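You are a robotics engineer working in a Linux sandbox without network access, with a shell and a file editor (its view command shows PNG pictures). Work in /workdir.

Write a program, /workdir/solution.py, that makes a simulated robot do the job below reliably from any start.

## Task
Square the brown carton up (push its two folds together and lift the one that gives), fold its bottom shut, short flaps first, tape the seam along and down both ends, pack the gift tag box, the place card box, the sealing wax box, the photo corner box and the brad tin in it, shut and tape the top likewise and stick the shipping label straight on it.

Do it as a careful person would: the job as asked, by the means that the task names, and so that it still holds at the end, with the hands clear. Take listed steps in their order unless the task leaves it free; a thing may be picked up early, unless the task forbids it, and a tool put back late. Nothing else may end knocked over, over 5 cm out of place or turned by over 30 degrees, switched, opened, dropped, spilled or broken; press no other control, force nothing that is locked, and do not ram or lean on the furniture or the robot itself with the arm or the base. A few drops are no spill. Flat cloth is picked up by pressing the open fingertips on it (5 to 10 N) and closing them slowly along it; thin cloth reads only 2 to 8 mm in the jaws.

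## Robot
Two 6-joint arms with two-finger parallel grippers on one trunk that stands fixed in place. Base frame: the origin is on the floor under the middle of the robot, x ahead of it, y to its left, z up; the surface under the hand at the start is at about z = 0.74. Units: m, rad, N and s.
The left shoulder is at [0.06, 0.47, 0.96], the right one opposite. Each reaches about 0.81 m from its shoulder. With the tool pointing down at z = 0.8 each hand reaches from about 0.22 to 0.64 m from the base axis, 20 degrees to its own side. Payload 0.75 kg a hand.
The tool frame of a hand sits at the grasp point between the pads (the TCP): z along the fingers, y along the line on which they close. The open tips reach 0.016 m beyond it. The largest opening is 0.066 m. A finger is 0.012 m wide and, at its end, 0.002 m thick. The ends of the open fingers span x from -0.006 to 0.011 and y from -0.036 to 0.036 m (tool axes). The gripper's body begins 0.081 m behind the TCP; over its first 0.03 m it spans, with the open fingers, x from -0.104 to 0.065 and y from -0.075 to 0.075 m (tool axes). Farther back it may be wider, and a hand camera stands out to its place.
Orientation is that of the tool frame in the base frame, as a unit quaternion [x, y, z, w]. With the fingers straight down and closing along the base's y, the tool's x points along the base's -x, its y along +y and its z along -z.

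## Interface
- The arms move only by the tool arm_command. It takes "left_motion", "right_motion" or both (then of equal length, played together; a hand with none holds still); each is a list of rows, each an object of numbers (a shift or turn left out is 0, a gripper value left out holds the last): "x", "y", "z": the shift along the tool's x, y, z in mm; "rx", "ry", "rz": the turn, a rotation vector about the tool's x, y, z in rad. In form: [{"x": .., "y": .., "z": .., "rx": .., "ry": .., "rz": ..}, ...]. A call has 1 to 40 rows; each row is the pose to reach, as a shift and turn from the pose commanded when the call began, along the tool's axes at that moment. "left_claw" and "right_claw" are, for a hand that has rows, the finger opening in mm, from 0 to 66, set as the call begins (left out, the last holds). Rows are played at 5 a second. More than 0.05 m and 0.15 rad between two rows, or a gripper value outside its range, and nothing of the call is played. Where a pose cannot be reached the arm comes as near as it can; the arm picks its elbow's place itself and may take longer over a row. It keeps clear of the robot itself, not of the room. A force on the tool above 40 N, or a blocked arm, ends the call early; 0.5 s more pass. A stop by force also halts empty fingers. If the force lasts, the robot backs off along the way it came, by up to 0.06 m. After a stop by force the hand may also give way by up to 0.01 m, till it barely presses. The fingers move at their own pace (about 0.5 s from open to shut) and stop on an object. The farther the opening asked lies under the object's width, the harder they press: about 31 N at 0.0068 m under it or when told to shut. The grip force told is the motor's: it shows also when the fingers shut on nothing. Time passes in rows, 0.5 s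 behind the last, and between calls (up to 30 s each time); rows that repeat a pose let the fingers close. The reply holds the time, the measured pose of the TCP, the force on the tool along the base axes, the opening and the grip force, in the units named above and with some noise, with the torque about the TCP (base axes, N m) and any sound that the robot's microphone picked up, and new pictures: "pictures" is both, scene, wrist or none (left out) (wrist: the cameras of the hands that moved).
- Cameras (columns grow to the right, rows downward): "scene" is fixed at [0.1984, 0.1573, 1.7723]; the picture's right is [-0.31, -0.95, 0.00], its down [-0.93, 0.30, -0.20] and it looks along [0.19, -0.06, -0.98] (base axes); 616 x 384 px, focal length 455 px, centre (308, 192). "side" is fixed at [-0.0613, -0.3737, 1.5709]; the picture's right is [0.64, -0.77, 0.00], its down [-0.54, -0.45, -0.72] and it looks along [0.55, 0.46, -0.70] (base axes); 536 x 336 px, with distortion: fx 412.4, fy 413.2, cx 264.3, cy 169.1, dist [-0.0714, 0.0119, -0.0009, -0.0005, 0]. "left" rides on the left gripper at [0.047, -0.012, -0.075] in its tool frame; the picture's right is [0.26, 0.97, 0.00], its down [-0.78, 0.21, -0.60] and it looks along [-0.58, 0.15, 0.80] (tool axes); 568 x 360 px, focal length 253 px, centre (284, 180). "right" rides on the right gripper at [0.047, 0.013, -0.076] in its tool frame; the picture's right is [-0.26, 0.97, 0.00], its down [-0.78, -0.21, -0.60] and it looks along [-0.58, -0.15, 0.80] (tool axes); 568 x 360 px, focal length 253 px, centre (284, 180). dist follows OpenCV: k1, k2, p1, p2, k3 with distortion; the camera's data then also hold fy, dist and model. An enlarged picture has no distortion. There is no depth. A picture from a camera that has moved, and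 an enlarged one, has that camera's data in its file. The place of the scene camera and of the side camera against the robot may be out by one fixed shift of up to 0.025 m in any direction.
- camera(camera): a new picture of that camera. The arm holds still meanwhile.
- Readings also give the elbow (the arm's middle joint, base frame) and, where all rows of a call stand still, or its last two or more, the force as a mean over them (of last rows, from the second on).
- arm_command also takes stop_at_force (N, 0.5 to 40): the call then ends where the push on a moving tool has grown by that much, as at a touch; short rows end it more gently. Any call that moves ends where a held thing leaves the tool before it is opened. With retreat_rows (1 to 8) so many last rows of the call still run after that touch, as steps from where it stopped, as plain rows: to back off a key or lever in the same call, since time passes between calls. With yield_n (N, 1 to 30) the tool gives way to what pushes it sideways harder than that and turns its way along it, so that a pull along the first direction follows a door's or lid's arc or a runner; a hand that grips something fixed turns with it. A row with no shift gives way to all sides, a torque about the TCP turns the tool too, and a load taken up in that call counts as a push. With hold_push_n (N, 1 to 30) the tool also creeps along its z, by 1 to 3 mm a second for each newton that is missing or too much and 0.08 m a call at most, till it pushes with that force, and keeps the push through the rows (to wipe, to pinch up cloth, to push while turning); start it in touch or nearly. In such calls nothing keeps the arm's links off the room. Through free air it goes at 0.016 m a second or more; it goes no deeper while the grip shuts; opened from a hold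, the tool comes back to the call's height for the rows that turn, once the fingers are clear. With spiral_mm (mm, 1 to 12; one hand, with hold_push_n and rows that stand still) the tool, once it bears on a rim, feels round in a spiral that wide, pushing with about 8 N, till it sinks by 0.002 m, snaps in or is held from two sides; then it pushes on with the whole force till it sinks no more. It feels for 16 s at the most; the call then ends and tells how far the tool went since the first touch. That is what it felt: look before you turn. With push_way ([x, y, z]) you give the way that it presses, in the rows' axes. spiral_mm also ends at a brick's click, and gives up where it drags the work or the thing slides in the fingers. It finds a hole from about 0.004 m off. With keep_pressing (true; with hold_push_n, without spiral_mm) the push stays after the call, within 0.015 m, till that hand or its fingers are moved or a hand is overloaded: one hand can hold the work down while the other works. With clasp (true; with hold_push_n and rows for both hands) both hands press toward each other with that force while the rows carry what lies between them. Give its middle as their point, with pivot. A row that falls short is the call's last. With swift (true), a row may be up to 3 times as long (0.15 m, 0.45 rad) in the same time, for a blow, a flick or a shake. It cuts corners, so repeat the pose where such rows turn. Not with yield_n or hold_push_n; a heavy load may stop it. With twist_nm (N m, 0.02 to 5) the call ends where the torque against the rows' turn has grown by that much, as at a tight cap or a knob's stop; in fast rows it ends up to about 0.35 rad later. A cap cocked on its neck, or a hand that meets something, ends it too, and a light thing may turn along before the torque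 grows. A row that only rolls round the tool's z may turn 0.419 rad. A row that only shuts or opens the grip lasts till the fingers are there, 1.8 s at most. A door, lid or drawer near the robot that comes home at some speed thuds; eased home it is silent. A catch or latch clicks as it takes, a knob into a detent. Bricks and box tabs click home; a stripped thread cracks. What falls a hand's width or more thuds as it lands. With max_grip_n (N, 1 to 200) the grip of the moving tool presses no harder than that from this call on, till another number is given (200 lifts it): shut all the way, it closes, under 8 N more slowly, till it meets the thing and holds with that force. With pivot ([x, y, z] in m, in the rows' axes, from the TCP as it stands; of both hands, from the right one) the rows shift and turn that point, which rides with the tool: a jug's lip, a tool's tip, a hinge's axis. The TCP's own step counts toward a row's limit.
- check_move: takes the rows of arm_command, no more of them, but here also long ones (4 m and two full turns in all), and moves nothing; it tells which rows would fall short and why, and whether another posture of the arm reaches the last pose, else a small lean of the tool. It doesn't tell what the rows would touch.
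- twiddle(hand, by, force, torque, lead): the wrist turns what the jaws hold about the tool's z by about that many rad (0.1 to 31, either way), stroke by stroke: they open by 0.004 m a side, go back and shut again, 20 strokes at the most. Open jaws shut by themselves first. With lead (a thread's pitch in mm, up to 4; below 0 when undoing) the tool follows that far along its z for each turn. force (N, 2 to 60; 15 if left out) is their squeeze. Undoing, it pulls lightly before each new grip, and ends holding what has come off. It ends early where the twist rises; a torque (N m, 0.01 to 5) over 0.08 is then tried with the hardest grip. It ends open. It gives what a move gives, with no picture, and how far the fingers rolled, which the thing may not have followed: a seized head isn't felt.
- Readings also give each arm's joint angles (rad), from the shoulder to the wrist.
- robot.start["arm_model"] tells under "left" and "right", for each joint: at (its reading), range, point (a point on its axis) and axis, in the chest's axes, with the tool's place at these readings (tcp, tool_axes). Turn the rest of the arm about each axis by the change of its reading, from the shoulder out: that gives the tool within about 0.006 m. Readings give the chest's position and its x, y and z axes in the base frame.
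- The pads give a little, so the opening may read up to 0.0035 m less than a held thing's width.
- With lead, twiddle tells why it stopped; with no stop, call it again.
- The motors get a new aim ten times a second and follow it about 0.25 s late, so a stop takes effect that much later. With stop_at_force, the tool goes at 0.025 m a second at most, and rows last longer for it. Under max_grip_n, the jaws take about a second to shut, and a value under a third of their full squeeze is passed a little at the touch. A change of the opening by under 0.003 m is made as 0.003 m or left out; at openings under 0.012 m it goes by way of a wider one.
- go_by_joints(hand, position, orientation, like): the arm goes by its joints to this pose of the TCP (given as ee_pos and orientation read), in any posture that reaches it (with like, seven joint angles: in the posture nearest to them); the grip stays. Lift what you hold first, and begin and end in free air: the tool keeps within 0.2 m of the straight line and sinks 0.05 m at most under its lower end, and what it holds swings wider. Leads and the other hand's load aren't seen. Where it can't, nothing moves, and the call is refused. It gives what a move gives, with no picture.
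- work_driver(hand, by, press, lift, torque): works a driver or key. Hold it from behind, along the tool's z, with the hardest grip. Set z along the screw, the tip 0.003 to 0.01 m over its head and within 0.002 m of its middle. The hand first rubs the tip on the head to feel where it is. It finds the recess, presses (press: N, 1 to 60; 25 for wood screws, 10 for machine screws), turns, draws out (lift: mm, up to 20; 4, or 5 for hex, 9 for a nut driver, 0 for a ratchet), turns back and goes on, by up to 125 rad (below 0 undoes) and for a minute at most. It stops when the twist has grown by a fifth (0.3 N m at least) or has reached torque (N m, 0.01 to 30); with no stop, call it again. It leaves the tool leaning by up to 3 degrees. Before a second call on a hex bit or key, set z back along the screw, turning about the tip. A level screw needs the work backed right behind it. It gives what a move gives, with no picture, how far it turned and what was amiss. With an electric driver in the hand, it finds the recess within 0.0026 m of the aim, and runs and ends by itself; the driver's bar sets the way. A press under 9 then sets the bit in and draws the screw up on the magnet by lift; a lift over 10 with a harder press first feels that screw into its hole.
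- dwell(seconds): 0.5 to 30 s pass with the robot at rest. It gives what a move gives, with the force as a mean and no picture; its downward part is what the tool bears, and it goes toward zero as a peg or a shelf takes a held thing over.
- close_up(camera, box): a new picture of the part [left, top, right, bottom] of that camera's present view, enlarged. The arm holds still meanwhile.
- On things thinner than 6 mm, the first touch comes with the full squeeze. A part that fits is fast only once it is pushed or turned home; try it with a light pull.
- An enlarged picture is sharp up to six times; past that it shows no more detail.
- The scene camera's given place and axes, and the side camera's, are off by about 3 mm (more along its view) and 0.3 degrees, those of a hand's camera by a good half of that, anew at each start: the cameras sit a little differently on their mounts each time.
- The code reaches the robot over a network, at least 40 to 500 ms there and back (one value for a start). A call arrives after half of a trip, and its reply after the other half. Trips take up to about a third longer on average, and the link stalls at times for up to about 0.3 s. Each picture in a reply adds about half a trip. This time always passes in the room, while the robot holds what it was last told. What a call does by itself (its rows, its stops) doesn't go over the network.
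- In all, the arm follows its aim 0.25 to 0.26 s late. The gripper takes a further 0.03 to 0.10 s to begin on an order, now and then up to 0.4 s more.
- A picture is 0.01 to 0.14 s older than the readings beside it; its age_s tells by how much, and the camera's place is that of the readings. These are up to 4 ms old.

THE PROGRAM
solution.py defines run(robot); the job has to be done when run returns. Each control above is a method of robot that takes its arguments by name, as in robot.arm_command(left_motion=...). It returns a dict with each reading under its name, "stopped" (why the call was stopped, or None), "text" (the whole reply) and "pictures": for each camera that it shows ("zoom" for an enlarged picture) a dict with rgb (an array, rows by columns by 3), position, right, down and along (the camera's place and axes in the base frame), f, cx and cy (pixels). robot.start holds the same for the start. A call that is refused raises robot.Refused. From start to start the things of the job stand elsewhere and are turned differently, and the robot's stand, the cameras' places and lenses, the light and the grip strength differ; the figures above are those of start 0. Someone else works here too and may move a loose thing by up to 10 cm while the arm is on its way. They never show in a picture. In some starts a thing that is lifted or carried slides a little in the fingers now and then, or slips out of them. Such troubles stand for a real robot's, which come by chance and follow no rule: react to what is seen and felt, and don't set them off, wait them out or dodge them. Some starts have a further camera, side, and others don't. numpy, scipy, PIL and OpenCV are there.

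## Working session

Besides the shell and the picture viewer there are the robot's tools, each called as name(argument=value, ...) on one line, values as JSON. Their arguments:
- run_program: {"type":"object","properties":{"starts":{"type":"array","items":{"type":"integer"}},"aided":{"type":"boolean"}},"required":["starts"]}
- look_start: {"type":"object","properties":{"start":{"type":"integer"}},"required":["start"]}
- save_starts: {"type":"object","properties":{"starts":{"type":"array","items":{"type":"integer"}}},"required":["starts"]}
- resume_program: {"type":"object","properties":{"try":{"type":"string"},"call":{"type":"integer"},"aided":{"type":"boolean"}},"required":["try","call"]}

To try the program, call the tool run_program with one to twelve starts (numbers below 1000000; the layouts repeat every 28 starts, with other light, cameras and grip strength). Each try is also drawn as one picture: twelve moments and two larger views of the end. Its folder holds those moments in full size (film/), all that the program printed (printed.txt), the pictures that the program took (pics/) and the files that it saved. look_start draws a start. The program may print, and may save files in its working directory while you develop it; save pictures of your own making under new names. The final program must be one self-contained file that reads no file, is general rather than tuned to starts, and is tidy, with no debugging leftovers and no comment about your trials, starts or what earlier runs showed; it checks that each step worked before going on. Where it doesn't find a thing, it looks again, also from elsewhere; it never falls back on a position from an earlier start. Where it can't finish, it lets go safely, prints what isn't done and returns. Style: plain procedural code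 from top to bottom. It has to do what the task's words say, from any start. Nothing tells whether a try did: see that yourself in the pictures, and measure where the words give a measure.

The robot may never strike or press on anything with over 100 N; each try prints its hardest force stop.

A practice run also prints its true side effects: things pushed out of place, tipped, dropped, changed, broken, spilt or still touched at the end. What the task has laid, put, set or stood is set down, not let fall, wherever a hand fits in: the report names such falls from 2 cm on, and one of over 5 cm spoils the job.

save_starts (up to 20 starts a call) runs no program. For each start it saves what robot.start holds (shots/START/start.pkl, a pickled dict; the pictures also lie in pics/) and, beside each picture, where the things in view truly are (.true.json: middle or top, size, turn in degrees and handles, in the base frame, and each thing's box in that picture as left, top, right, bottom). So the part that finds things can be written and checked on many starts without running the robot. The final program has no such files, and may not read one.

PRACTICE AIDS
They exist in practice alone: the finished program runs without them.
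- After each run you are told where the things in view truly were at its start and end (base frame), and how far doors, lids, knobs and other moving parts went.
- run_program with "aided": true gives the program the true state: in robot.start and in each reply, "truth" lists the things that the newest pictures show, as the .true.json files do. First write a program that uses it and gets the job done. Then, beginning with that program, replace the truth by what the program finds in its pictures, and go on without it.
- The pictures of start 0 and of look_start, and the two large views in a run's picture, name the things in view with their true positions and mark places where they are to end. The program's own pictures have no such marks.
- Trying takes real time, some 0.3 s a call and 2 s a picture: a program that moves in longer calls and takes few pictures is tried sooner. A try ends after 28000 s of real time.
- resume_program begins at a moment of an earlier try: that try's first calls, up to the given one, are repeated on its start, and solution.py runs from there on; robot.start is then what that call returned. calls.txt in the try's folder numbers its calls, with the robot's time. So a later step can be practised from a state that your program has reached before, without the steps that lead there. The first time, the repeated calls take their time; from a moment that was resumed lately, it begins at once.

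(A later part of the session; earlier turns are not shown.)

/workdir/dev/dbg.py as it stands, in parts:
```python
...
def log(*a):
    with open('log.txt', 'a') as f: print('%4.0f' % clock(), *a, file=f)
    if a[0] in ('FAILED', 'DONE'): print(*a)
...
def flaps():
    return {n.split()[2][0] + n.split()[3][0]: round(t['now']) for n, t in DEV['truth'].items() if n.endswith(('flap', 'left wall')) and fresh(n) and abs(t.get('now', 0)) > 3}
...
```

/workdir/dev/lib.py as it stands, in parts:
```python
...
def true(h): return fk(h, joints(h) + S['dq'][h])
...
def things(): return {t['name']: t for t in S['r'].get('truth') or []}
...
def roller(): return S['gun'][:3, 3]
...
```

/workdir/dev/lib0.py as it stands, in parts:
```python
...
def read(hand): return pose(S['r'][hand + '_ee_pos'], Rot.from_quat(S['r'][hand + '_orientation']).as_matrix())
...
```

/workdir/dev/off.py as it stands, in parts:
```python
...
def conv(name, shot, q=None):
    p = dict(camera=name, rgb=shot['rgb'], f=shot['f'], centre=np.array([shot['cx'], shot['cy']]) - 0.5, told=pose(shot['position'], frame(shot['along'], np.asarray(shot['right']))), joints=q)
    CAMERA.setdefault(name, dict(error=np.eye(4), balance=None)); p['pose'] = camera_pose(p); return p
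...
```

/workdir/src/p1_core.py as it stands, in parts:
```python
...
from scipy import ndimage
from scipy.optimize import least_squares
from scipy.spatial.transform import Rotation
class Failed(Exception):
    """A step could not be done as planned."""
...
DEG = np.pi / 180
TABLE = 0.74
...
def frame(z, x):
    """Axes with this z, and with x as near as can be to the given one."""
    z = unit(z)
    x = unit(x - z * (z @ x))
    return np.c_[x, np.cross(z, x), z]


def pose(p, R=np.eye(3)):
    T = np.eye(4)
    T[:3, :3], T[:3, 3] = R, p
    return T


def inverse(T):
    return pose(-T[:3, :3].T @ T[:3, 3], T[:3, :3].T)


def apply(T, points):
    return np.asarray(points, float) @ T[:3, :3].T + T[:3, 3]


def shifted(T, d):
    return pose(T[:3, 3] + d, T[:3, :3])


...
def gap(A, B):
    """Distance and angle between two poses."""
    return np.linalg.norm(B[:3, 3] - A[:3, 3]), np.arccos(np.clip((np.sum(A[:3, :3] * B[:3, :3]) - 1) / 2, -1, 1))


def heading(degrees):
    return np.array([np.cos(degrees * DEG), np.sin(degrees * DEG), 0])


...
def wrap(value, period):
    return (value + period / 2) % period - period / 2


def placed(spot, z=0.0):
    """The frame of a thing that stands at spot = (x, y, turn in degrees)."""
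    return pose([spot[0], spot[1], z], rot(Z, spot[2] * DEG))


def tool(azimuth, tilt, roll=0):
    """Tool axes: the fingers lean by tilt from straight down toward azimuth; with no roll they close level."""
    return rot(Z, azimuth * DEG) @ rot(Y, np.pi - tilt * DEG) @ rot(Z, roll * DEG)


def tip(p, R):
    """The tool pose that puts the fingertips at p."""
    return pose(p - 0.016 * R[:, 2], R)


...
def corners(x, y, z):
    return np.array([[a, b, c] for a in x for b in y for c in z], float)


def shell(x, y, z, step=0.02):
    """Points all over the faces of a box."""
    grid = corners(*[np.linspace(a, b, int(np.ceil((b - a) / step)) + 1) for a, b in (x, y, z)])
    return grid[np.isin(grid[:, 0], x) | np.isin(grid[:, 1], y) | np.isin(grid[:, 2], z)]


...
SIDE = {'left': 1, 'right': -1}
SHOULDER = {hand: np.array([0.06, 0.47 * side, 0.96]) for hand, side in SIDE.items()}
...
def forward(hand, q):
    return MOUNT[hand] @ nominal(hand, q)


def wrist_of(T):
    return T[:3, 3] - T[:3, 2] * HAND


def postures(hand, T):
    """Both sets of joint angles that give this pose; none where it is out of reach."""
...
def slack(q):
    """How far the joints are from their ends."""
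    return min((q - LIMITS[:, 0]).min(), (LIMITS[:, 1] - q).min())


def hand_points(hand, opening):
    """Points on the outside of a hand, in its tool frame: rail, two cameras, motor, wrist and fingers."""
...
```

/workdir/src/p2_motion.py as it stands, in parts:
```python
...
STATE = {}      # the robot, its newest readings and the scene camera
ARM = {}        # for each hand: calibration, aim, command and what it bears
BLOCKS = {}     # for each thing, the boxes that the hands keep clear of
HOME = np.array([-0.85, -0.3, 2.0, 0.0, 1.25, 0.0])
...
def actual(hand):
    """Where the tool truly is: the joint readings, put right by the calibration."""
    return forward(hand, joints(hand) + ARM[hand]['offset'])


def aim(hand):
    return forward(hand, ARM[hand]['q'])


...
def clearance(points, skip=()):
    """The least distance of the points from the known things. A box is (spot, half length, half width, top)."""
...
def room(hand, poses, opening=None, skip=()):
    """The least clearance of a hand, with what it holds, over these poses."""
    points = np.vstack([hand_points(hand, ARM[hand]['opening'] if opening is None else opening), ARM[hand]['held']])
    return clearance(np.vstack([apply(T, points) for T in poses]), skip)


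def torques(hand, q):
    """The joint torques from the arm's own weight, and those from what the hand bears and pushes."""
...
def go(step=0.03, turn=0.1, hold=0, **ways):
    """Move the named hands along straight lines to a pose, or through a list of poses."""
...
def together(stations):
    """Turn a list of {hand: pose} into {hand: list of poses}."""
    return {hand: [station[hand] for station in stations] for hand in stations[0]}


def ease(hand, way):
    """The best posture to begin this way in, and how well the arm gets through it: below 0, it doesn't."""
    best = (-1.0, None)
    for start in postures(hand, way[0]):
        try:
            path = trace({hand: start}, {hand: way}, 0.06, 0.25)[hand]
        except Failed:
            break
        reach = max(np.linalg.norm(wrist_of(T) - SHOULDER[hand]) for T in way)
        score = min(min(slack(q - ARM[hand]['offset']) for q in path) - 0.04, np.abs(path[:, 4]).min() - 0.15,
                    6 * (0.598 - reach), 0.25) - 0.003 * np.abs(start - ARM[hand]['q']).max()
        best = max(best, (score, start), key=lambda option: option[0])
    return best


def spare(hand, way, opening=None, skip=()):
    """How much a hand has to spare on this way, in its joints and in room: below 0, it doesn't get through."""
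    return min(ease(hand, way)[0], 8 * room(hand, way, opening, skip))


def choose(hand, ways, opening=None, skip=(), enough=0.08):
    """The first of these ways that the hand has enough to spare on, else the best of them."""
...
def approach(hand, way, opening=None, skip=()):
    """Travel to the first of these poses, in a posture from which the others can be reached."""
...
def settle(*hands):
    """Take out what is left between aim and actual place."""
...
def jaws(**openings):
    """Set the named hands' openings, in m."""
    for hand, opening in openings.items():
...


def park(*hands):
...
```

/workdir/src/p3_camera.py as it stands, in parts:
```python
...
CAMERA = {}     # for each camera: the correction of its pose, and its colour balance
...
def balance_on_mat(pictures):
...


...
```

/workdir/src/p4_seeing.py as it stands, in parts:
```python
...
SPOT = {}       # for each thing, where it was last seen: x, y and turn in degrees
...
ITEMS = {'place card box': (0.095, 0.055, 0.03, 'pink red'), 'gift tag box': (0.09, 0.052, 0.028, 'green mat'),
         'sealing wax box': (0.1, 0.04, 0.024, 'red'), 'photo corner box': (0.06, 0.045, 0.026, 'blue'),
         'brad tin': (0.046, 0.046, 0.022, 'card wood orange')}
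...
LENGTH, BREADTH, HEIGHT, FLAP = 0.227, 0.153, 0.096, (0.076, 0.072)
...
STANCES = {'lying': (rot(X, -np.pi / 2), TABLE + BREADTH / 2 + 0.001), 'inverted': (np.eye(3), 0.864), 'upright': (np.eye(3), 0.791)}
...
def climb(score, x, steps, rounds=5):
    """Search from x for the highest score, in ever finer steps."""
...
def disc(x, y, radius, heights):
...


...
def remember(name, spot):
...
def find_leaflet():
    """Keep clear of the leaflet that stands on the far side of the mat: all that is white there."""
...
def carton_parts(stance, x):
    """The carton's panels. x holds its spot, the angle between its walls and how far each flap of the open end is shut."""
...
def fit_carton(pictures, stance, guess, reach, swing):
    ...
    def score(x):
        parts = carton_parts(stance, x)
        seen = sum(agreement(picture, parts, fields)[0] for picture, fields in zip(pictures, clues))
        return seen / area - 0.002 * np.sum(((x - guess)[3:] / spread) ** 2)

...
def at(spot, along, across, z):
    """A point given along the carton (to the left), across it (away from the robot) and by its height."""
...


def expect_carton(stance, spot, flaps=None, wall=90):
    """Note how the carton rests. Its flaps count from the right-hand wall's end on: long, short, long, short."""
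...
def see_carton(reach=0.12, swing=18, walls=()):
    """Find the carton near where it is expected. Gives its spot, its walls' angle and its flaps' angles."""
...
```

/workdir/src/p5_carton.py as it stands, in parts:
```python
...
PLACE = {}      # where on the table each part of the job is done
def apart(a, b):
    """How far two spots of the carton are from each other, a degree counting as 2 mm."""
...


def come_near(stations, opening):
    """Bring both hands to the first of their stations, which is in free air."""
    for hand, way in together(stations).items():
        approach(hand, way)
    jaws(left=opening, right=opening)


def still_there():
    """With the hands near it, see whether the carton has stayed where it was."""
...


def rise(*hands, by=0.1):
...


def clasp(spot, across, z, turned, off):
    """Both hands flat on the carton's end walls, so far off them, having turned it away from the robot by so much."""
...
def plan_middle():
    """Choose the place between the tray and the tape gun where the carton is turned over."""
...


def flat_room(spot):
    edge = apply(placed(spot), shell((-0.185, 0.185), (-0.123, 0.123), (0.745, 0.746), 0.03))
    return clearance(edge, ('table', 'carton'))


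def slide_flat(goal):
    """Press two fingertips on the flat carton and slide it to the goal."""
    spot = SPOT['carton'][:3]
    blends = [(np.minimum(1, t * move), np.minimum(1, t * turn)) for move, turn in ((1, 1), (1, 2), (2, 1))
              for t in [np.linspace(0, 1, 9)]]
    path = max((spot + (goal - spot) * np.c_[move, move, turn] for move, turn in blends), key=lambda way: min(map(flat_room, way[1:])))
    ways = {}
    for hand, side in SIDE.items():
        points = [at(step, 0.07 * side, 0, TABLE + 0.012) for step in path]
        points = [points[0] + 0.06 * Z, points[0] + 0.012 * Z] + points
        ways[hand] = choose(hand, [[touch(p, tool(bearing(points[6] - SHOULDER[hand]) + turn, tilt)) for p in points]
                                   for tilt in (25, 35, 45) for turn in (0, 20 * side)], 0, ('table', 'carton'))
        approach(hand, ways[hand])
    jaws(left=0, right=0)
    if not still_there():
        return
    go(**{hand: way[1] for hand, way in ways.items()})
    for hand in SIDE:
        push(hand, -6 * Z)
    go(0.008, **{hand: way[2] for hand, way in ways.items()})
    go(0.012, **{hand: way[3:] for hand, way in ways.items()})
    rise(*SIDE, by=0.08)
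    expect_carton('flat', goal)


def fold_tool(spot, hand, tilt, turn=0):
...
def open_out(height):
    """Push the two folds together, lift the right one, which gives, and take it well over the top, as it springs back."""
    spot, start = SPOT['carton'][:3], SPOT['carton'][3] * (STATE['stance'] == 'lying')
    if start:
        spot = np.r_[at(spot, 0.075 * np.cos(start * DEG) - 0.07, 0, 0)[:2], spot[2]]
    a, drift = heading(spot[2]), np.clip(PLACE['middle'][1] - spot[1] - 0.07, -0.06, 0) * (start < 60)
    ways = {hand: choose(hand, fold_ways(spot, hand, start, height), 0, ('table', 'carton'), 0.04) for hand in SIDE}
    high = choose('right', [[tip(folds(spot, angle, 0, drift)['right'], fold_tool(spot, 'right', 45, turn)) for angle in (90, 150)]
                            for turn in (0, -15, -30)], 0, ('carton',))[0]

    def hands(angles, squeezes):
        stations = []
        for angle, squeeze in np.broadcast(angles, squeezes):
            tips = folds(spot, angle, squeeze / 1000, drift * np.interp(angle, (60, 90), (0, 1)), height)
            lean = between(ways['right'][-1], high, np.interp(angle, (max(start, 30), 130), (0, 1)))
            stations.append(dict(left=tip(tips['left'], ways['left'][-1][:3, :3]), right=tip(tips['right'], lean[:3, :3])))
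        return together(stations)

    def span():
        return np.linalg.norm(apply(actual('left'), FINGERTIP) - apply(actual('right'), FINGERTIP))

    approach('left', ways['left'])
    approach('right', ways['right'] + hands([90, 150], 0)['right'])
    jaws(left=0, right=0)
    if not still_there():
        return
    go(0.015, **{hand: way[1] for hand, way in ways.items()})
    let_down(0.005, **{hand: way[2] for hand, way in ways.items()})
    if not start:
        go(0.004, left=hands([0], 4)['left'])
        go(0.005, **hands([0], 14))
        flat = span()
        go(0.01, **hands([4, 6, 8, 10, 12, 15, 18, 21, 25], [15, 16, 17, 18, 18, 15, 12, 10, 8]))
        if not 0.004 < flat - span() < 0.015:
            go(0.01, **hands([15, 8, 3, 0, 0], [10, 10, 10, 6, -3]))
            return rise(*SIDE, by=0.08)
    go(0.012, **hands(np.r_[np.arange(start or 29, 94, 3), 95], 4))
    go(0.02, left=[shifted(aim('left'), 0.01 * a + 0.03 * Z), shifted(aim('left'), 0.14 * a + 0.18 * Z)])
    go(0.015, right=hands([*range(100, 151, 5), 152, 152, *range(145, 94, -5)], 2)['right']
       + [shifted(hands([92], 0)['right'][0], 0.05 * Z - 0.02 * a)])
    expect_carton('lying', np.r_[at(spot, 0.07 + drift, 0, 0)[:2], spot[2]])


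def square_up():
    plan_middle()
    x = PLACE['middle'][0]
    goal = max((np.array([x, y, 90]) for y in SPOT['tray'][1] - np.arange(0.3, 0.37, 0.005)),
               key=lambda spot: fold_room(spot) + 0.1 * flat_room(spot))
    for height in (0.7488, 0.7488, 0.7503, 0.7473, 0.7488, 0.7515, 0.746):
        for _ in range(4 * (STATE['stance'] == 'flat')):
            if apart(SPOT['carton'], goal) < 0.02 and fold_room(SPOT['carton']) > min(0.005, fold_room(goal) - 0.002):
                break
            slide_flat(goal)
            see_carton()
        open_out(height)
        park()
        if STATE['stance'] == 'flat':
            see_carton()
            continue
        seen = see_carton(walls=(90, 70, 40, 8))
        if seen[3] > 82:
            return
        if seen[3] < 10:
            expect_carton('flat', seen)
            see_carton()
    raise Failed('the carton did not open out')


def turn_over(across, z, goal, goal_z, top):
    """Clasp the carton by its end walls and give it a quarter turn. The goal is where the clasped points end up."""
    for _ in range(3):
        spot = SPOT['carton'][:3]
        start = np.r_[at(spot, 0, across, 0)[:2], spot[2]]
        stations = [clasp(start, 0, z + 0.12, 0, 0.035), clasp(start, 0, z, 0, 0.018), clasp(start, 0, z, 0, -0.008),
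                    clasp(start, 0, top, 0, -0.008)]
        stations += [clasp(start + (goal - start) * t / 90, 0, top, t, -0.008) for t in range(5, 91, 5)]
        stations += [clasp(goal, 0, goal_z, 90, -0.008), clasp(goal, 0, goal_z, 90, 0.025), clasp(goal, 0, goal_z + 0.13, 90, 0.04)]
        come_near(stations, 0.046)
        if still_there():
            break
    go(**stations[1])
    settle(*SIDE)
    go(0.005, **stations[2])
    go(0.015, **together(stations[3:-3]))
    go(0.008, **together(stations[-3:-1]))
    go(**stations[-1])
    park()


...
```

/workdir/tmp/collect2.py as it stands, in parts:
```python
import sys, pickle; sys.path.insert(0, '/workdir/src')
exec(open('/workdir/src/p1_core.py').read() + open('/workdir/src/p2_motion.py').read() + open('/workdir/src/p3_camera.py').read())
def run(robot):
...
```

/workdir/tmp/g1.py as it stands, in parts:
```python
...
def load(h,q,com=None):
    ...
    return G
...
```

```bash
cd /workdir; cat > dev/lay.py <<'EOF'
exec(open('/workdir/dev/off.py').read())
import json
def truth(i):
    D={}
    for f in glob.glob(f'/workdir/shots/{i}/pics/*.true.json'):
        d=json.load(open(f)); D.update({t['name']:t for t in (d if isinstance(d,list) else d['things'])})
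    return D
def layout(i):
    "fill SPOT/BLOCKS from the truth of a saved start"
    D=truth(i); BLOCKS.clear(); SPOT.clear(); PLACE.clear(); STATE['taped']=False
    BLOCKS['table'] = [((0.9, 0, 0), 0.8, 2.0, TABLE)]
    BLOCKS['trunk'] = [((-0.2, 0, 0), 0.37, 0.62, 0.833)] + [((*s[:2], 0), 0.075, 0.075, 1.0) for s in SHOULDER.values()]
    g=D['blue tape gun']; h=np.array(g['handles'][0]); R=frame(-Z,-heading(g['yaw'])); remember('tape gun',np.r_[(h+R@[0.106-0.235,0.06-0.033,0])[:2],g['yaw']])
    t=D['order tray']; remember('tray',np.r_[t['centre'][:2],wrap(t['yaw'],90)])
    l=D.get('shipping label')
    if l: remember('label',np.r_[l['centre'][:2],wrap(l['yaw']+90*(l['size'][1]>l['size'][0]),180)])
    for n in ITEMS:
        if n in D: remember(n,np.r_[D[n]['centre'][:2],wrap(D[n]['yaw']+90*(D[n]['size'][1]>D[n]['size'][0]),180)])
    CAMERA.clear(); s=pickle.load(open(f'/workdir/shots/{i}/start.pkl','rb')); p=conv('scene',s['pictures']['scene']); balance_on_mat([p]); CAMERA['scene']['whole']=p
    STATE['mat']=np.array([0.475+0.05*round((t['centre'][0]-0.435)/0.05),t['centre'][1]-0.345]); find_leaflet()
    for h in SIDE: ARM[h]['q']=HOME.copy()
    return D
EOF
cat > tmp/l2.py <<'EOF'
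exec(open('/workdir/dev/lay.py').read())
for i in range(28):
    layout(i); plan_middle()
    print(i,'mat',np.round(STATE['mat'],2),'tray',np.round(SPOT['tray'],2),'gun',np.round(SPOT['tape gun'],2),'lab',np.round(SPOT.get('label',[0]),2),'leaf',np.round(BLOCKS['leaflet'][0][0][0]-0.1,2),'mid',np.round(PLACE['middle'][:2],2))
EOF
python3 tmp/l2.py
```

```text
0 mat [0.48 0.03] tray [ 0.45  0.37 -4.  ] gun [ 0.49 -0.2  -1.  ] lab [  0.47  -0.36 -21.  ] leaf 0.65 mid [0.4  0.05]Traceback (most recent call last):
  File "/workdir/tmp/l2.py", line 3, in <module>
    layout(i); plan_middle()
    ~~~~~~^^^
  File "<string>", line 13, in layout
KeyError: 'blue tape gun'
```

```bash
cd /workdir; cat > tmp/l3.py <<'EOF'
exec(open('/workdir/dev/lay.py').read())
for i in range(40):
    D=truth(i); print(i,[n for n in ('blue tape gun','order tray','shipping label') if n not in D], end='; ')
print(); D=truth(0); print(D['blue tape gun']); print(D['order tray']); print(D['shipping label']); print(sorted(D))
EOF
python3 tmp/l3.py
```

```text
0 []; 1 ['blue tape gun']; 2 ['blue tape gun', 'order tray']; 3 ['blue tape gun']; 4 ['blue tape gun']; 5 []; 6 ['blue tape gun']; 7 ['blue tape gun']; 8 []; 9 ['blue tape gun']; 10 ['blue tape gun']; 11 ['blue tape gun', 'order tray']; 12 ['blue tape gun']; 13 ['blue tape gun']; 14 []; 15 []; 16 []; 17 []; 18 ['blue tape gun']; 19 ['blue tape gun']; 20 ['order tray']; 21 []; 22 []; 23 ['blue tape gun']; 24 ['blue tape gun']; 25 ['blue tape gun']; 26 []; 27 ['blue tape gun']; 28 ['blue tape gun']; 29 ['blue tape gun', 'order tray']; 30 ['blue tape gun']; 31 ['order tray']; 32 ['blue tape gun']; 33 ['blue tape gun']; 34 ['blue tape gun']; 35 ['blue tape gun']; 36 []; 37 ['blue tape gun', 'order tray']; 38 ['blue tape gun']; 39 ['blue tape gun'];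 
{'name': 'blue tape gun', 'centre': [0.456, -0.211, 0.769], 'size': [0.307, 0.125, 0.058], 'yaw': -1.0, 'tilt': 0, 'foot_top_z': [0.74, 0.798], 'handles': [[0.362, -0.227, 0.769]]}
{'name': 'order tray', 'centre': [0.449, 0.372, 0.745], 'size': [0.2, 0.29, 0.011], 'yaw': -94.0, 'tilt': 0, 'foot_top_z': [0.74, 0.751], 'box': [159, 0, 360, 173]}
{'name': 'shipping label', 'centre': [0.472, -0.36, 0.815], 'size': [0.076, 0.114, 0.0], 'yaw': -111.0, 'tilt': 0, 'foot_top_z': [0.814, 0.816]}
['blue tape gun', 'brad tin', 'brown carton back bottom flap', 'brown carton back top flap', 'brown carton back wall', 'brown carton front bottom flap', 'brown carton inside', 'brown carton left bottom flap', 'brown carton left top flap', 'brown carton left wall', 'gift tag box', 'order tray', 'photo corner box', 'place card box', 'sealing wax box', 'shipping label']
```

```bash
cd /workdir; python3 - <<'EOF'
import re
p='src/p5_carton.py'; s=open(p).read()
s=s.replace("""def flat_room(spot):
    edge = apply(placed(spot), shell((-0.185, 0.185), (-0.123, 0.123), (0.745, 0.746), 0.03))
    return clearance(edge, ('table', 'carton'))


def slide_flat(goal):
    \"\"\"Press two fingertips on the flat carton and slide it to the goal.\"\"\"
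    spot = SPOT['carton'][:3]
    blends = [(np.minimum(1, t * move), np.minimum(1, t * turn)) for move, turn in ((1, 1), (1, 2), (2, 1))
              for t in [np.linspace(0, 1, 9)]]
    path = max((spot + (goal - spot) * np.c_[move, move, turn] for move, turn in blends), key=lambda way: min(map(flat_room, way[1:])))
    ways = {}
    for hand, side in SIDE.items():
        points = [at(step, 0.07 * side, 0, TABLE + 0.012) for step in path]
""","""def floor_room(spot):
    \"\"\"How far the carton would be from the other things if it stood at this spot.\"\"\"
    a, b = (0.185, 0.123) if STATE['stance'] == 'flat' else (LENGTH / 2, BREADTH / 2)
    return clearance(apply(placed(spot), shell((-a, a), (-b, b), (0.745, 0.746), 0.03)), ('table', 'carton'))


def floor_path(goal):
    \"\"\"Spots from the carton's place to the goal that keep it clear of the other things.\"\"\"
    spot, t = SPOT['carton'][:3], np.linspace(0, 1, 9)[:, None]
    paths = [spot + (goal - spot) * np.minimum(1, t * pace) for pace in ([1, 1, 1], [1, 1, 2], [2, 2, 1])]
    return max(paths, key=lambda path: min(0.02, *map(floor_room, path[1:])))


def slide_flat(goal):
    \"\"\"Press two fingertips on the flat carton and slide it to the goal.\"\"\"
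    path, ways = floor_path(goal), {}
    for hand, side in SIDE.items():
        points = [at(step, 0.07 * side, 0, TABLE + 0.014) for step in path]
""")
s=s.replace("""    go(0.012, **{hand: way[3:] for hand, way in ways.items()})
    rise(*SIDE, by=0.08)
""","""    go(0.012, **{hand: way[3:] for hand, way in ways.items()})
    behind = {hand: (aim(hand) - actual(hand))[:3, 3] * [1, 1, 0] for hand in SIDE}
    go(0.012, **{hand: shifted(aim(hand), np.clip(behind[hand], -0.015, 0.015)) for hand in SIDE})
    rise(*SIDE, by=0.08)
""")
s=s.replace("flat_room","floor_room")
s=s.replace("hands([*range(100, 151, 5), 152, 152, *range(145, 94, -5)], 2)","hands([*range(100, 141, 5), 140, *range(135, 94, -5)], 2)")
s=s.replace("for angle in (90, 150)]","for angle in (90, 140)]").replace("hands([90, 150], 0)","hands([90, 140], 0)")
s=s.replace("expect_carton('lying', np.r_[at(spot, 0.07 + drift, 0, 0)[:2], spot[2]])","expect_carton('lying', np.r_[at(spot, 0.06 + drift, 0, 0)[:2], spot[2]], wall=80)")
s=s.replace("""        seen = see_carton(walls=(90, 70, 40, 8))
        if seen[3] > 82:""","""        seen = see_carton(walls=(80, 55, 30, 8))
        if seen[3] > 70:""")
s=s.replace("""        stations = [clasp(start, 0, z + 0.12, 0, 0.035), clasp(start, 0, z, 0, 0.018), clasp(start, 0, z, 0, -0.008),""","""        stations = [clasp(start, 0, z + 0.12, 0, 0.04), clasp(start, 0, z, 0, 0.024), clasp(start, 0, z, 0, -0.008),""")
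open(p,'w').write(s)
p='src/p4_seeing.py'; s=open(p).read()
s=s.replace("""        parts = carton_parts(stance, x)
        seen =""","""        if abs(x[2] - guess[2]) > swing + 15:
            return -np.inf
        parts = carton_parts(stance, x)
        seen =""")
open(p,'w').write(s)
EOF
cat > src/p6_flaps.py <<'EOF'


# ------------------------------------------------------------------ folding the flaps

def on_top(spot, along, across, up):
    """A point given along and across the carton, and by its height over the shut flaps."""
    return at(spot, along, across, STANCES[STATE['stance']][1] + 0.0495 + up)


def drag_way(path):
    """The left hand pinches the near long flap, takes the carton along the path and leaves it."""
    way = [tip(on_top(spot, 0.02, -0.075, 0.045), tool(spot[2] + 180, 45)) for spot in path]
    return [shifted(way[0], 0.07 * Z)] + way + [shifted(way[-1], 0.07 * Z)]


def drag_to(goal):
    for _ in range(5):
        if apart(SPOT['carton'], goal) < 0.018:
            return
        way = drag_way(floor_path(goal))
        approach('left', way, 0.04)
        if not still_there():
            continue
        go(0.015, left=way[1])
        settle('left')
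        jaws(left=0)
        go(0.01, 0.05, left=way[2:-1])
        settle('left')
        jaws(left=0.03)
        go(0.02, left=way[-1])
        expect_carton(STATE['stance'], goal)
        park('left')
        see_carton()
    raise Failed('the carton could not be moved to where it is taped')


def crease_ways(spot, hand):
    """Ways for a hand to fold its short flap in with one finger, until both fingers stand astride the end wall."""
    arc = np.arange(0, 131, 10) * DEG
    inner = [(0.16, 0.11), (0.135, 0.04), *zip(0.11 - 0.042 * np.sin(arc) + 0.008 * np.cos(arc), 0.042 * np.cos(arc)),
             (0.075, -0.029), (0.075, 0.11)]
    return [[tip(on_top(spot, SIDE[hand] * (along + 0.033), 0.01 + 0.001 * tilt, up), tool(spot[2] - 90, tilt))
             for along, up in inner] for tilt in (10, 18, 25)]


def fold_short_flaps():
    """Fold both short flaps in and crease them against the end walls, so that they stay down."""
    for _ in range(3):
        ways = {hand: choose(hand, crease_ways(SPOT['carton'], hand), 0.066, ('carton',)) for hand in SIDE}
        come_near(ways, 0.066)
        if still_there():
            break
    go(0.02, **{hand: way[1] for hand, way in ways.items()})
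    go(0.009, **{hand: way[2:-1] for hand, way in ways.items()})
    settle(*SIDE)
    jaws(left=0.016, right=0.016)
    jaws(left=0.011, right=0.011)
    jaws(left=0.066, right=0.066)
    go(0.02, **{hand: way[-1] for hand, way in ways.items()})
    expect_carton(STATE['stance'], SPOT['carton'], SPOT['carton'][4:] * [1, 0, 1, 0] + [0, 90, 0, 90])


def long_flap_way(spot, hand, angles):
    """A fingertip on a long flap, the left hand's on the far one, as it goes through these angles."""
    side, arc = SIDE[hand], np.array(angles) * DEG
    outer = [(0.12, 0.12), (0.1, 0.058), *zip(0.075 - 0.058 * np.sin(arc) + 0.004 * np.cos(arc), 0.058 * np.cos(arc) + 0.004 * np.sin(arc))]
    return [tip(on_top(spot, 0, side * across, up), tool(spot[2] + 25 + 90 * side, 48)) for across, up in outer]


def fold_long_flaps():
    """Fold both long flaps down together. Tells whether they went all the way."""
    for _ in range(3):
        ways = {hand: long_flap_way(SPOT['carton'], hand, range(0, 96, 5)) for hand in SIDE}
        come_near(ways, 0)
        if still_there():
            break
    go(0.02, **{hand: way[1] for hand, way in ways.items()})
    go(0.01, **{hand: way[2:] for hand, way in ways.items()})
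    short = max(gap(actual(hand), aim(hand))[0] for hand in SIDE)
    go(0.02, **{hand: way[-3:5:-2] + way[:1] for hand, way in ways.items()})
    expect_carton(STATE['stance'], SPOT['carton'], [45, 90, 45, 90])
    park()
    return short < 0.014 and see_carton()[[4, 6]].min() > 28


def fold_shut():
    plan_taping()
    drag_to(PLACE['taping'])
    for _ in range(3):
        fold_short_flaps()
        park()
        see_carton()
        if fold_long_flaps():
            return
    raise Failed('the flaps do not go down')
EOF
python3 - <<'EOF'
p='/workdir/src/p5_carton.py'; s=open(p).read()
s=s.replace('''def come_near(stations, opening):
    """Bring both hands to the first of their stations, which is in free air."""
    for hand, way in together(stations).items():''','''def come_near(ways, opening):
    """Bring both hands to the start of their ways, which is in free air."""
    for hand, way in ways.items():''').replace("come_near(stations, 0.046)","come_near(together(stations), 0.046)")
open(p,'w').write(s)
p='/workdir/dev/lay.py'; s=open(p).read()
s=s.replace("""    g=D['blue tape gun'];""","""    if 'order tray' not in D:
        c=np.mean([D[n]['centre'] for n in ITEMS if n in D],0); D['order tray']=dict(centre=c,yaw=0)
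    if 'blue tape gun' not in D:
        c=D['order tray']['centre']; r=np.random.RandomState(i); D['blue tape gun']=dict(yaw=r.uniform(-15,15),handles=[[c[0]-0.085+r.uniform(-.02,.02),c[1]-0.615+r.uniform(-.015,.015),0.769]])
    g=D['blue tape gun'];""")
open(p,'w').write(s)
EOF
python3 tmp/l2.py
```

```text
0 mat [0.48 0.03] tray [ 0.45  0.37 -4.  ] gun [ 0.49 -0.2  -1.  ] lab [  0.47  -0.36 -21.  ] leaf 0.65 mid [0.4  0.05]
1 mat [ 0.48 -0.06] tray [0.43 0.29 1.  ] gun [ 0.49 -0.32 -2.49] lab [ 0.35 -0.47 12.  ] leaf 0.7 mid [0.4  0.05]
2 mat [0.48 0.04] tray [0.42 0.38 0.  ] gun [ 0.44 -0.21 -1.92] lab [  0.41  -0.38 -16.  ] leaf 0.7 mid [0.4  0.14]
3 mat [0.48 0.05] tray [0.44 0.39 1.  ] gun [ 0.49 -0.2   1.52] lab [ 0.4  -0.36 -8.  ] leaf 0.67 mid [0.4  0.15]
4 mat [0.48 0.  ] tray [0.44 0.34 0.  ] gun [ 0.47 -0.2  14.01] lab [ 0.34 -0.46 23.  ] leaf 0.7 mid [0.4 0.1]
5 mat [0.48 0.  ] tray [0.44 0.34 0.  ] gun [ 0.48 -0.26  0.  ] lab [ 0.41 -0.42  0.  ] leaf 0.66 mid [0.4 0.1]
6 mat [ 0.52 -0.06] tray [0.49 0.28 0.  ] gun [ 0.52 -0.27 11.79] lab [ 0.44 -0.5  -4.  ] leaf 0.72 mid [ 0.4  -0.04]
7 mat [ 0.42 -0.06] tray [0.39 0.29 0.  ] gun [  0.45  -0.33 -12.71] lab [  0.36  -0.46 -35.  ] leaf 0.65 mid [0.4  0.05]
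8 mat [0.52 0.1 ] tray [0.48 0.44 0.  ] gun [ 0.53 -0.16  0.  ] lab [ 0.46 -0.32  0.  ] leaf 0.71 mid [0.4  0.11]
9 mat [ 0.52 -0.05] tray [0.49 0.29 1.  ] gun [  0.54  -0.33 -14.69] lab [  0.46  -0.49 -20.  ] leaf 0.71 mid [ 0.42 -0.04]
10 mat [0.57 0.03] tray [0.53 0.38 3.  ] gun [ 0.55 -0.19  8.14] lab [  0.57  -0.38 -15.  ] leaf 0.77 mid [0.43 0.05]
11 mat [ 0.42 -0.03] tray [0.39 0.32 0.  ] gun [ 0.42 -0.29 -9.59] lab [ 0.37 -0.46 30.  ] leaf 0.7 mid [0.4  0.07]
12 mat [ 0.48 -0.02] tray [0.43 0.33 0.  ] gun [  0.49  -0.29 -10.38] lab [  0.34  -0.44 -12.  ] leaf 0.68 mid [0.4  0.09]
13 mat [0.52 0.  ] tray [0.48 0.34 0.  ] gun [ 0.51 -0.21  8.33] lab [ 0.46 -0.42  0.  ] leaf 0.72 mid [0.4  0.02]
14 mat [0.48 0.05] tray [0.44 0.4  0.  ] gun [ 0.45 -0.19 -6.  ] lab [  0.45  -0.37 -23.  ] leaf 0.67 mid [0.4  0.16]
15 mat [0.48 0.04] tray [ 0.43  0.39 -1.  ] gun [ 0.45 -0.22  2.  ] lab [ 0.36 -0.39  8.  ] leaf 0.67 mid [0.4  0.15]
16 mat [0.48 0.04] tray [0.43 0.39 2.  ] gun [ 0.44 -0.19  6.  ] lab [ 0.4  -0.37  3.  ] leaf 0.66 mid [0.4  0.15]
17 mat [ 0.52 -0.01] tray [0.48 0.33 2.  ] gun [ 0.55 -0.23 15.  ] lab [ 0.47 -0.44  0.  ] leaf 0.74 mid [0.4 0. ]
18 mat [ 0.48 -0.01] tray [ 0.43  0.33 -2.  ] gun [ 0.47 -0.24  4.51] lab [  0.39  -0.42 -19.  ] leaf 0.68 mid [0.44 0.09]
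19 mat [ 0.57 -0.1 ] tray [0.54 0.24 0.  ] gun [  0.59  -0.38 -12.07] lab [ 0.49 -0.55 -7.  ] leaf 0.73 mid [ 0.43 -0.09]
20 mat [ 0.52 -0.07] tray [0.48 0.28 0.  ] gun [ 0.52 -0.28 -2.  ] lab [ 0.51 -0.46 -1.  ] leaf 0.72 mid [0.4  0.04]
21 mat [0.52 0.09] tray [0.47 0.43 3.  ] gun [ 0.55 -0.15  3.  ] lab [ 0.51 -0.35 17.  ] leaf 0.76 mid [0.4 0.1]
22 mat [0.48 0.  ] tray [0.44 0.34 0.  ] gun [ 0.45 -0.23  0.  ] lab [ 0.4  -0.46 15.  ] leaf 0.67 mid [0.4 0.1]
23 mat [0.48 0.  ] tray [0.44 0.34 0.  ] gun [ 0.5  -0.23  0.52] lab [ 0.36 -0.42  4.  ] leaf 0.65 mid [0.4 0.1]
24 mat [ 0.52 -0.  ] tray [0.48 0.34 0.  ] gun [ 0.52 -0.2  13.8 ] lab [ 0.44 -0.44 18.  ] leaf 0.74 mid [0.4  0.02]
25 mat [ 0.52 -0.1 ] tray [0.48 0.24 0.  ] gun [ 0.52 -0.33 11.1 ] lab [  0.52  -0.53 -26.  ] leaf 0.63 mid [ 0.4  -0.09]
26 mat [0.48 0.05] tray [ 0.44  0.39 -1.  ] gun [  0.45  -0.2  -12.  ] lab [ 0.48 -0.4  35.  ] leaf 0.64 mid [0.4  0.15]
27 mat [ 0.52 -0.06] tray [ 0.48  0.29 -3.  ] gun [ 0.54 -0.3  -2.23] lab [ 0.49 -0.51 17.  ] leaf 0.73 mid [ 0.4  -0.04]
```

```bash
cd /workdir; cat > src/p7_taping.py <<'EOF'


# ------------------------------------------------------------------ the tape gun

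# The gun's frame sits in its roller: x runs up the handle, y toward the roll and z along the roller.
GUN = {}        # its frame in the hand's, and where it lay
GUN_GRIP = inverse(tip(np.array([0.18, 0.033, 0.026]), frame(Z, -X)))
GUN_BODY = np.vstack([disc(0, 0, 0.0125, (-0.029, 0.029)), disc(0.106, 0.06, 0.053, (-0.029, 0.022)),
                      corners((0.2, 0.25, 0.297), (0.022, 0.044), (-0.012, 0.012))])
GUN_WEIGHT, GUN_CENTRE, SHOULDER_TORQUE = 4.2, np.array([0.133, 0.045, 0]), 15.0
# The roller's way, as (along the seam, over the top, lean of the handle).
TO_WALL = [(-0.18, 0.03, -15), (-0.15, -0.02, -58), (-0.145, -0.052, -58), (-0.135, -0.049, -58)]
UP_WALL = [(-0.126, -0.047, -58), (-0.126, 0.035, -58)]
TO_TOP = [(-0.11, 0.035, 5), (-0.11, 0.0125, 5)]
ALONG_TOP = [(-0.03, 0.0125, 5), (0.06, 0.0125, 10), (0.095, 0.0125, 20), (0.112, 0.0125, 25)]
ROUND_END = [(0.13, 0.012, 35), (0.133, 0, 64), (0.128, 0, 64)]
DOWN_WALL = [(0.126, 0, 64), (0.096, -0.014, 64)]
TEAR_OFF = [(0.14, -0.045, 50), (0.15, -0.05, 25), (0.17, -0.05, 10), (0.2, 0, 10), (0.15, 0.09, 10), (0.02, 0.09, 0)]


def rolling(spot, stations, grip=GUN_GRIP):
    """The tool poses that put the gun's roller at these stations."""
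    a, n = heading(spot[2]), heading(spot[2] - 90)
    return [pose(on_top(spot, along - 0.003, 0, up), frame(n, Z * np.cos(lean * DEG) + a * np.sin(lean * DEG))) @ inverse(grip)
            for along, up, lean in stations]


def first_hold(spot):
    return tip(on_top(spot, 0.04, 0, 0.002), tool(spot[2] + 180, 45))


def second_hold(spot):
    return tip(on_top(spot, -0.03, 0.05, 0.003), tool(spot[2] + 136, 45))


def gun_spare(path, skip):
    """How much the right arm has to spare on this joint path with the gun in its hand: in joints, strength and room."""
    poses = [forward('right', q) for q in path]
    strain = 0
    for q, T in zip(path, poses):
        lever = apply(T @ GUN_GRIP, GUN_CENTRE) - SHOULDER['right']
        strain = max(strain, abs(torques('right', q)[0][1]) + GUN_WEIGHT * lever @ heading(q[0] / DEG))
    body = np.vstack([apply(T @ GUN_GRIP, GUN_BODY) for T in poses])
    return [min(slack(q - ARM['right']['offset']) for q in path) - 0.04, np.abs(path[:, 4]).min() - 0.15, 0.1 * (SHOULDER_TORQUE - strain),
            8 * room('right', poses, 0.022, skip), 8 * clearance(body, skip + ('table',))]


def taping_path(spot):
    way = rolling(spot, TO_WALL + UP_WALL + TO_TOP + ALONG_TOP + ROUND_END + DOWN_WALL + TEAR_OFF)
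    path = [min(postures('right', T), key=lambda q: q[4], default=None) for T in way]
    return None if any(q is None for q in path) else np.array(path)


def taping_spare(spot):
    """What there is to spare in all the steps that are done with the carton at this spot."""
    path = taping_path(spot)
    if path is None:
        return [-1]
    skip = ('carton',)
    return (gun_spare(path, ('carton', 'tape gun')) + [4 * floor_room(spot) - 0.06, 2 * (spot[0] - STATE['mat'][0] + 0.17)]
            + [max(spare(hand, way[:2] + way[-3:], 0.066, skip) for way in crease_ways(spot, hand)[::2]) for hand in SIDE]
            + [spare(hand, long_flap_way(spot, hand, (95,)), 0, skip) for hand in SIDE]
            + [spare('left', [T], 0.066, skip) for T in (first_hold(spot), second_hold(spot), drag_way([spot])[1])])


def plan_taping():
    """Choose where the carton is shut and taped."""
    def score(spot):
        return -np.log(np.exp(-np.array(taping_spare(spot)) / 0.02).sum())

    start = np.array([STATE['mat'][0] - 0.1, SPOT['tape gun'][1] + 0.22, 142])
    PLACE['taping'] = climb(score, start, [0.02, 0.02, 5], 3)
EOF
cat > tmp/p1.py <<'EOF'
exec(open('/workdir/dev/lay.py').read())
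for st in ('inverted','upright'):
  for i in (0,1,5,7,8,10,14,19,21,24,25):
    layout(i); STATE['stance']=st; t=time.time(); plan_taping(); s=PLACE['taping']
    print(i,st[:3],np.round(s,3),np.round(100*np.array(taping_spare(s))).astype(int),'%.1f'%(time.time()-t))
EOF
python3 tmp/p1.py
```

```text
0 inv [  0.36   -0.032 137.   ] [54 17 13 31 16 12 11 22 25 25 17 24 25 24] 2.9
1 inv [  0.375  -0.103 142.   ] [  46   16   20   60   42   19   14 -100   25   13   25   24   24   21] 1.2
5 inv [  0.375  -0.035 137.   ] [51 15 14 53 39 19 14 17 24 21 20 23 25 24] 1.7
7 inv [  0.36   -0.043 137.   ] [55 17 16 54 37 16 21 17 25 25 18 24 25 24] 3.4
8 inv [  0.425   0.065 142.   ] [  23   -1   -8   34   21   17   14   24 -100   25   24   10   25   24] 1.2
10 inv [  0.475   0.033 142.   ] [   8   -2  -14   20  -11   10   14   16 -100   -1   25   14   25   24] 1.1
14 inv [  0.35    0.006 142.   ] [47 13  9 53 26  9  9 24 13 25 21 24 25 24] 2.1
19 inv [  0.455  -0.158 142.   ] [  25   13    1    0   -5   24   10 -100    2 -100   25   13 -100 -100] 1.3
21 inv [  0.425   0.075 142.   ] [  22   -2  -11   53   51   23   14   24 -100   25   24    9   25   24] 1.2
24 inv [  0.425   0.02  142.   ] [  28    3   -1   57   39   14   14   24 -100   23   25   18   25   24] 1.2
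25 inv [  0.335  -0.    132.   ] [33 31 -3 30 -3  4 -4 24 25 25  0 13 25 24] 3.0
0 upr [  0.355  -0.017 137.   ] [35 39  6 -6  9 14 10 24 25 25 10 13 25 24] 2.6
1 upr [  0.385  -0.063 139.5  ] [28 36 15 20 30 26 16 18 25 25 25 20 25 24] 3.1
5 upr [  0.415  -0.055 142.   ] [18 35  5  1  2  1 22 13 18 23 25 20 25 24] 2.1
7 upr [  0.375  -0.058 139.5  ] [30 37 17 20 22 22 24 23 25 25 25 20 25 24] 3.3
8 upr [  0.425   0.065 142.   ] [   7   20  -10   -6   11   17   14   24 -100   24   24    4   24   20] 1.2
10 upr [  0.475   0.033 142.   ] [  -9   19  -15   -6  -13   10   14   24 -100   13   25    1   25   22] 1.2
14 upr [  0.365   0.046 145.75 ] [17 28  1  4  6 17 12 24  2 24 22 22 24 24] 2.7
19 upr [  0.475  -0.158 142.   ] [   1   37   -6  -10  -24   20   14 -100    8 -100   24   13 -100 -100] 1.0
21 upr [  0.425   0.075 142.   ] [   5   18  -12   -6   38   23   14   24 -100   24   24    3   24   18] 1.2
24 upr [  0.38   0.02 143.25] [20 30  5  8 20 23  5 24 10 24 22 17 25 24] 2.4
25 upr [  0.34  -0.11 127.  ] [41 51 18  8 -1 10 -3 10 25 -1 -2 10 24 24] 3.2
```

```bash
cd /workdir; python3 - <<'EOF'
p='/workdir/src/p2_motion.py'; s=open(p).read()
s=s.replace('''    best = (-1.0, None)
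    for start in postures(hand, way[0]):''','''    stretch = 6 * (0.598 - max(np.linalg.norm(wrist_of(T) - SHOULDER[hand]) for T in way))
    options = []
    for start in postures(hand, way[0]):''').replace('''        reach = max(np.linalg.norm(wrist_of(T) - SHOULDER[hand]) for T in way)
        score = min(min(slack(q - ARM[hand]['offset']) for q in path) - 0.04, np.abs(path[:, 4]).min() - 0.15,
                    6 * (0.598 - reach), 0.25) - 0.003 * np.abs(start - ARM[hand]['q']).max()
        best = max(best, (score, start), key=lambda option: option[0])
    return best
''','''        score = min(min(slack(q - ARM[hand]['offset']) for q in path) - 0.04, np.abs(path[:, 4]).min() - 0.15, stretch, 0.25)
        options.append((score - 0.003 * np.abs(start - ARM[hand]['q']).max(), start))
    return max(options, key=lambda option: option[0], default=(min(stretch, -0.04), None))
''')
open(p,'w').write(s)
p='/workdir/src/p7_taping.py'; s=open(p).read()
s=s.replace('''    start = np.array([STATE['mat'][0] - 0.1, SPOT['tape gun'][1] + 0.22, 142])
    PLACE['taping'] = climb(score, start, [0.02, 0.02, 5], 3)''','''    starts = [np.array([0.34 + x, SPOT['tape gun'][1] + 0.2 + y, turn]) for x in (0, 0.04, 0.08) for y in (0, 0.04) for turn in (135, 150)]
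    start = max(starts, key=score)
    PLACE['taping'] = minimize(lambda spot: -score(spot), start, method='Nelder-Mead', options=dict(
        initial_simplex=start + np.vstack([np.zeros(3), np.diag([0.02, 0.02, 6])]), maxfev=60)).x''')
open(p,'w').write(s)
p='/workdir/src/p1_core.py'; s=open(p).read()
s=s.replace("from scipy.optimize import least_squares","from scipy.optimize import minimize")
open(p,'w').write(s)
EOF
grep -n least_squares src/*.py; python3 tmp/p1.py
```

```text
0 inv [  0.36   -0.032 137.055] [54 17 13 31 16 12 11 22 25 25 16 24 25 24] 4.2
1 inv [  0.375  -0.036 137.496] [51 14 15 55 47 22 14 16 24 22 21 24 25 24] 4.2
5 inv [  0.373  -0.037 137.294] [51 14 15 53 39 19 14 16 25 22 20 24 25 24] 4.1
7 inv [  0.363  -0.04  137.66 ] [53 15 16 56 39 17 22 17 25 25 19 24 25 24] 4.0
8 inv [  0.386  -0.005 138.511] [45 12  7 37 43  7  6 24  8 25 22 20 25 24] 3.9
10 inv [  0.413  -0.031 137.607] [42 10 12 31 55  9  2  9  5  5 25 21 25 24] 4.2
14 inv [  0.347   0.007 142.789] [47 12 10 53 23 10  8 24 13 25 22 24 25 24] 4.1
19 inv [  0.412  -0.031 137.747] [42 10 12 52 14 12  1  9  4  6 25 21 25 24] 3.9
21 inv [  0.384  -0.003 138.828] [45 12  7 31 39  7  6 24  8 25 22 20 25 24] 3.9
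24 inv [  0.396  -0.026 137.268] [46 12 11 53 63 11  8 16 12 14 23 20 25 24] 4.2
25 inv [  0.343  -0.08  128.828] [55 32 15 14  2 11 -2  6 25  0  3 20 24 24] 4.4
0 upr [  0.359  -0.037 138.348] [33 38 13 -6 12 11 11 24 25 25 17 17 25 24] 4.5
1 upr [  0.386  -0.06  138.967] [28 36 16 19 32 26 16 19 25 25 25 18 25 24] 4.5
5 upr [  0.376  -0.039 139.865] [29 36 15 -6 22 16 14 24 25 25 23 18 25 24] 4.2
7 upr [  0.374  -0.056 139.341] [30 37 18 20 22 21 24 24 25 25 24 20 25 24] 4.0
8 upr [  0.391  -0.002 141.261] [22 31  7 -6 32  9  7 24 16 25 22 14 25 24] 4.0
10 upr [  0.415  -0.001 139.175] [20 29  4  4 41 16  2 24  8 25 22  7 25 24] 4.2
14 upr [  0.364   0.044 146.108] [17 28  2  3  5 16 12 24  3 24 23 23 24 24] 4.0
19 upr [  0.408  -0.077 135.708] [29 36 16 13  5 29  1  7 25  3 25 14 25 24] 4.4
21 upr [  0.356   0.062 146.198] [17 27 -2 -1  0 14  0 24 -1 24 20 23 24 24] 3.9
24 upr [  0.38    0.019 143.421] [20 30  5  8 20 23  5 24 10 24 22 17 25 24] 4.2
25 upr [  0.336  -0.086 129.229] [43 50 14  9 -2  8 -4 23 25 16 -2 10 24 24] 4.2
```

```bash
cd /workdir; cat > tmp/p2.py <<'EOF'
exec(open('/workdir/dev/lay.py').read())
ST=TO_WALL + UP_WALL + TO_TOP + ALONG_TOP + ROUND_END + DOWN_WALL + TEAR_OFF
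for i,s in ((0,(0.359,-0.037,138.3)),(5,(0.376,-0.039,139.9)),(8,(0.391,-0.002,141.3)),(21,(0.384,-0.003,139)),(19,(0.412,-0.031,137.7)),(10,(0.413,-0.031,137.6)),(14,(0.347,0.007,142.8))):
    layout(i); STATE['stance']='upright'; s=np.array(s); W=rolling(s,ST); out=[]
    for st,T in zip(ST,W):
        for name in BLOCKS:
            if name=='tape gun': continue
            sk=tuple(n for n in BLOCKS if n!=name); P=apply(T,hand_points('right',0.022)); c=[clearance(p[None],sk) for p in P]; k=np.argmin(c)
            b=clearance(apply(T@GUN_GRIP,GUN_BODY),sk)
            if c[k]<0.012: out.append(f'{st[0]},{st[1]} {name} {c[k]*1000:.0f} {np.round(hand_points("right",0.022)[k]*1000).astype(int)}')
            if b<0.01: out.append(f'{st[0]},{st[1]} gun-{name} {b*1000:.0f}')
    print(i,'; '.join(out))
print(BLOCKS['feeder'])
EOF
python3 tmp/p2.py
```

```text
0 -0.15,-0.02 feeder -2 [  22  -75 -100]; -0.145,-0.052 gun-table 2; -0.145,-0.052 feeder -7 [  35  -35 -207]; -0.135,-0.049 gun-table 5; -0.135,-0.049 feeder -8 [   0  -75 -100]; -0.126,-0.047 gun-table 7; -0.126,-0.047 feeder -6 [ -22  -75 -100]
5 -0.145,-0.052 gun-table 2; -0.145,-0.052 feeder -7 [  35  -35 -235]; -0.135,-0.049 gun-table 5; -0.135,-0.049 feeder -4 [  35  -35 -235]; -0.126,-0.047 gun-table 7; -0.126,-0.047 feeder -2 [  35  -35 -235]
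8 -0.145,-0.052 gun-table 2; -0.145,-0.052 feeder -7 [  35  -35 -235]; -0.135,-0.049 gun-table 5; -0.135,-0.049 feeder -4 [  35  -35 -235]; -0.126,-0.047 gun-table 7; -0.126,-0.047 feeder -2 [  35  -35 -235]
21 -0.15,-0.02 feeder 1 [  22  -75 -100]; -0.145,-0.052 gun-table 2; -0.145,-0.052 feeder -9 [  22  -45 -100]; -0.135,-0.049 gun-table 5; -0.135,-0.049 feeder -7 [  22  -75 -100]; -0.126,-0.047 gun-table 7; -0.126,-0.047 feeder -11 [  22  -75 -100]
19 -0.145,-0.052 gun-table 2; -0.145,-0.052 gun-leaflet -5; -0.135,-0.049 gun-table 5; -0.135,-0.049 gun-leaflet 3; -0.126,-0.047 gun-table 7
10 -0.15,-0.02 feeder -2 [  22  -75 -100]; -0.145,-0.052 gun-table 2; -0.145,-0.052 feeder -11 [ -22  -75 -100]; -0.135,-0.049 gun-table 5; -0.135,-0.049 feeder -8 [ -22  -75 -100]; -0.126,-0.047 gun-table 7; -0.126,-0.047 feeder -6 [ -22  -75 -100]
14 -0.145,-0.052 gun-table 2; -0.145,-0.052 feeder -7 [  35  -35 -235]; -0.135,-0.049 gun-table 5; -0.135,-0.049 feeder -4 [  35  -35 -235]; -0.126,-0.047 gun-table 7; -0.126,-0.047 feeder -2 [  35  -35 -235]; 0.2,0 gun-trunk -3
[((np.float64(0.47193312618976346), np.float64(-0.3771590093407211), np.float64(-23.0)), 0.062, 0.062, 0.815)]
```

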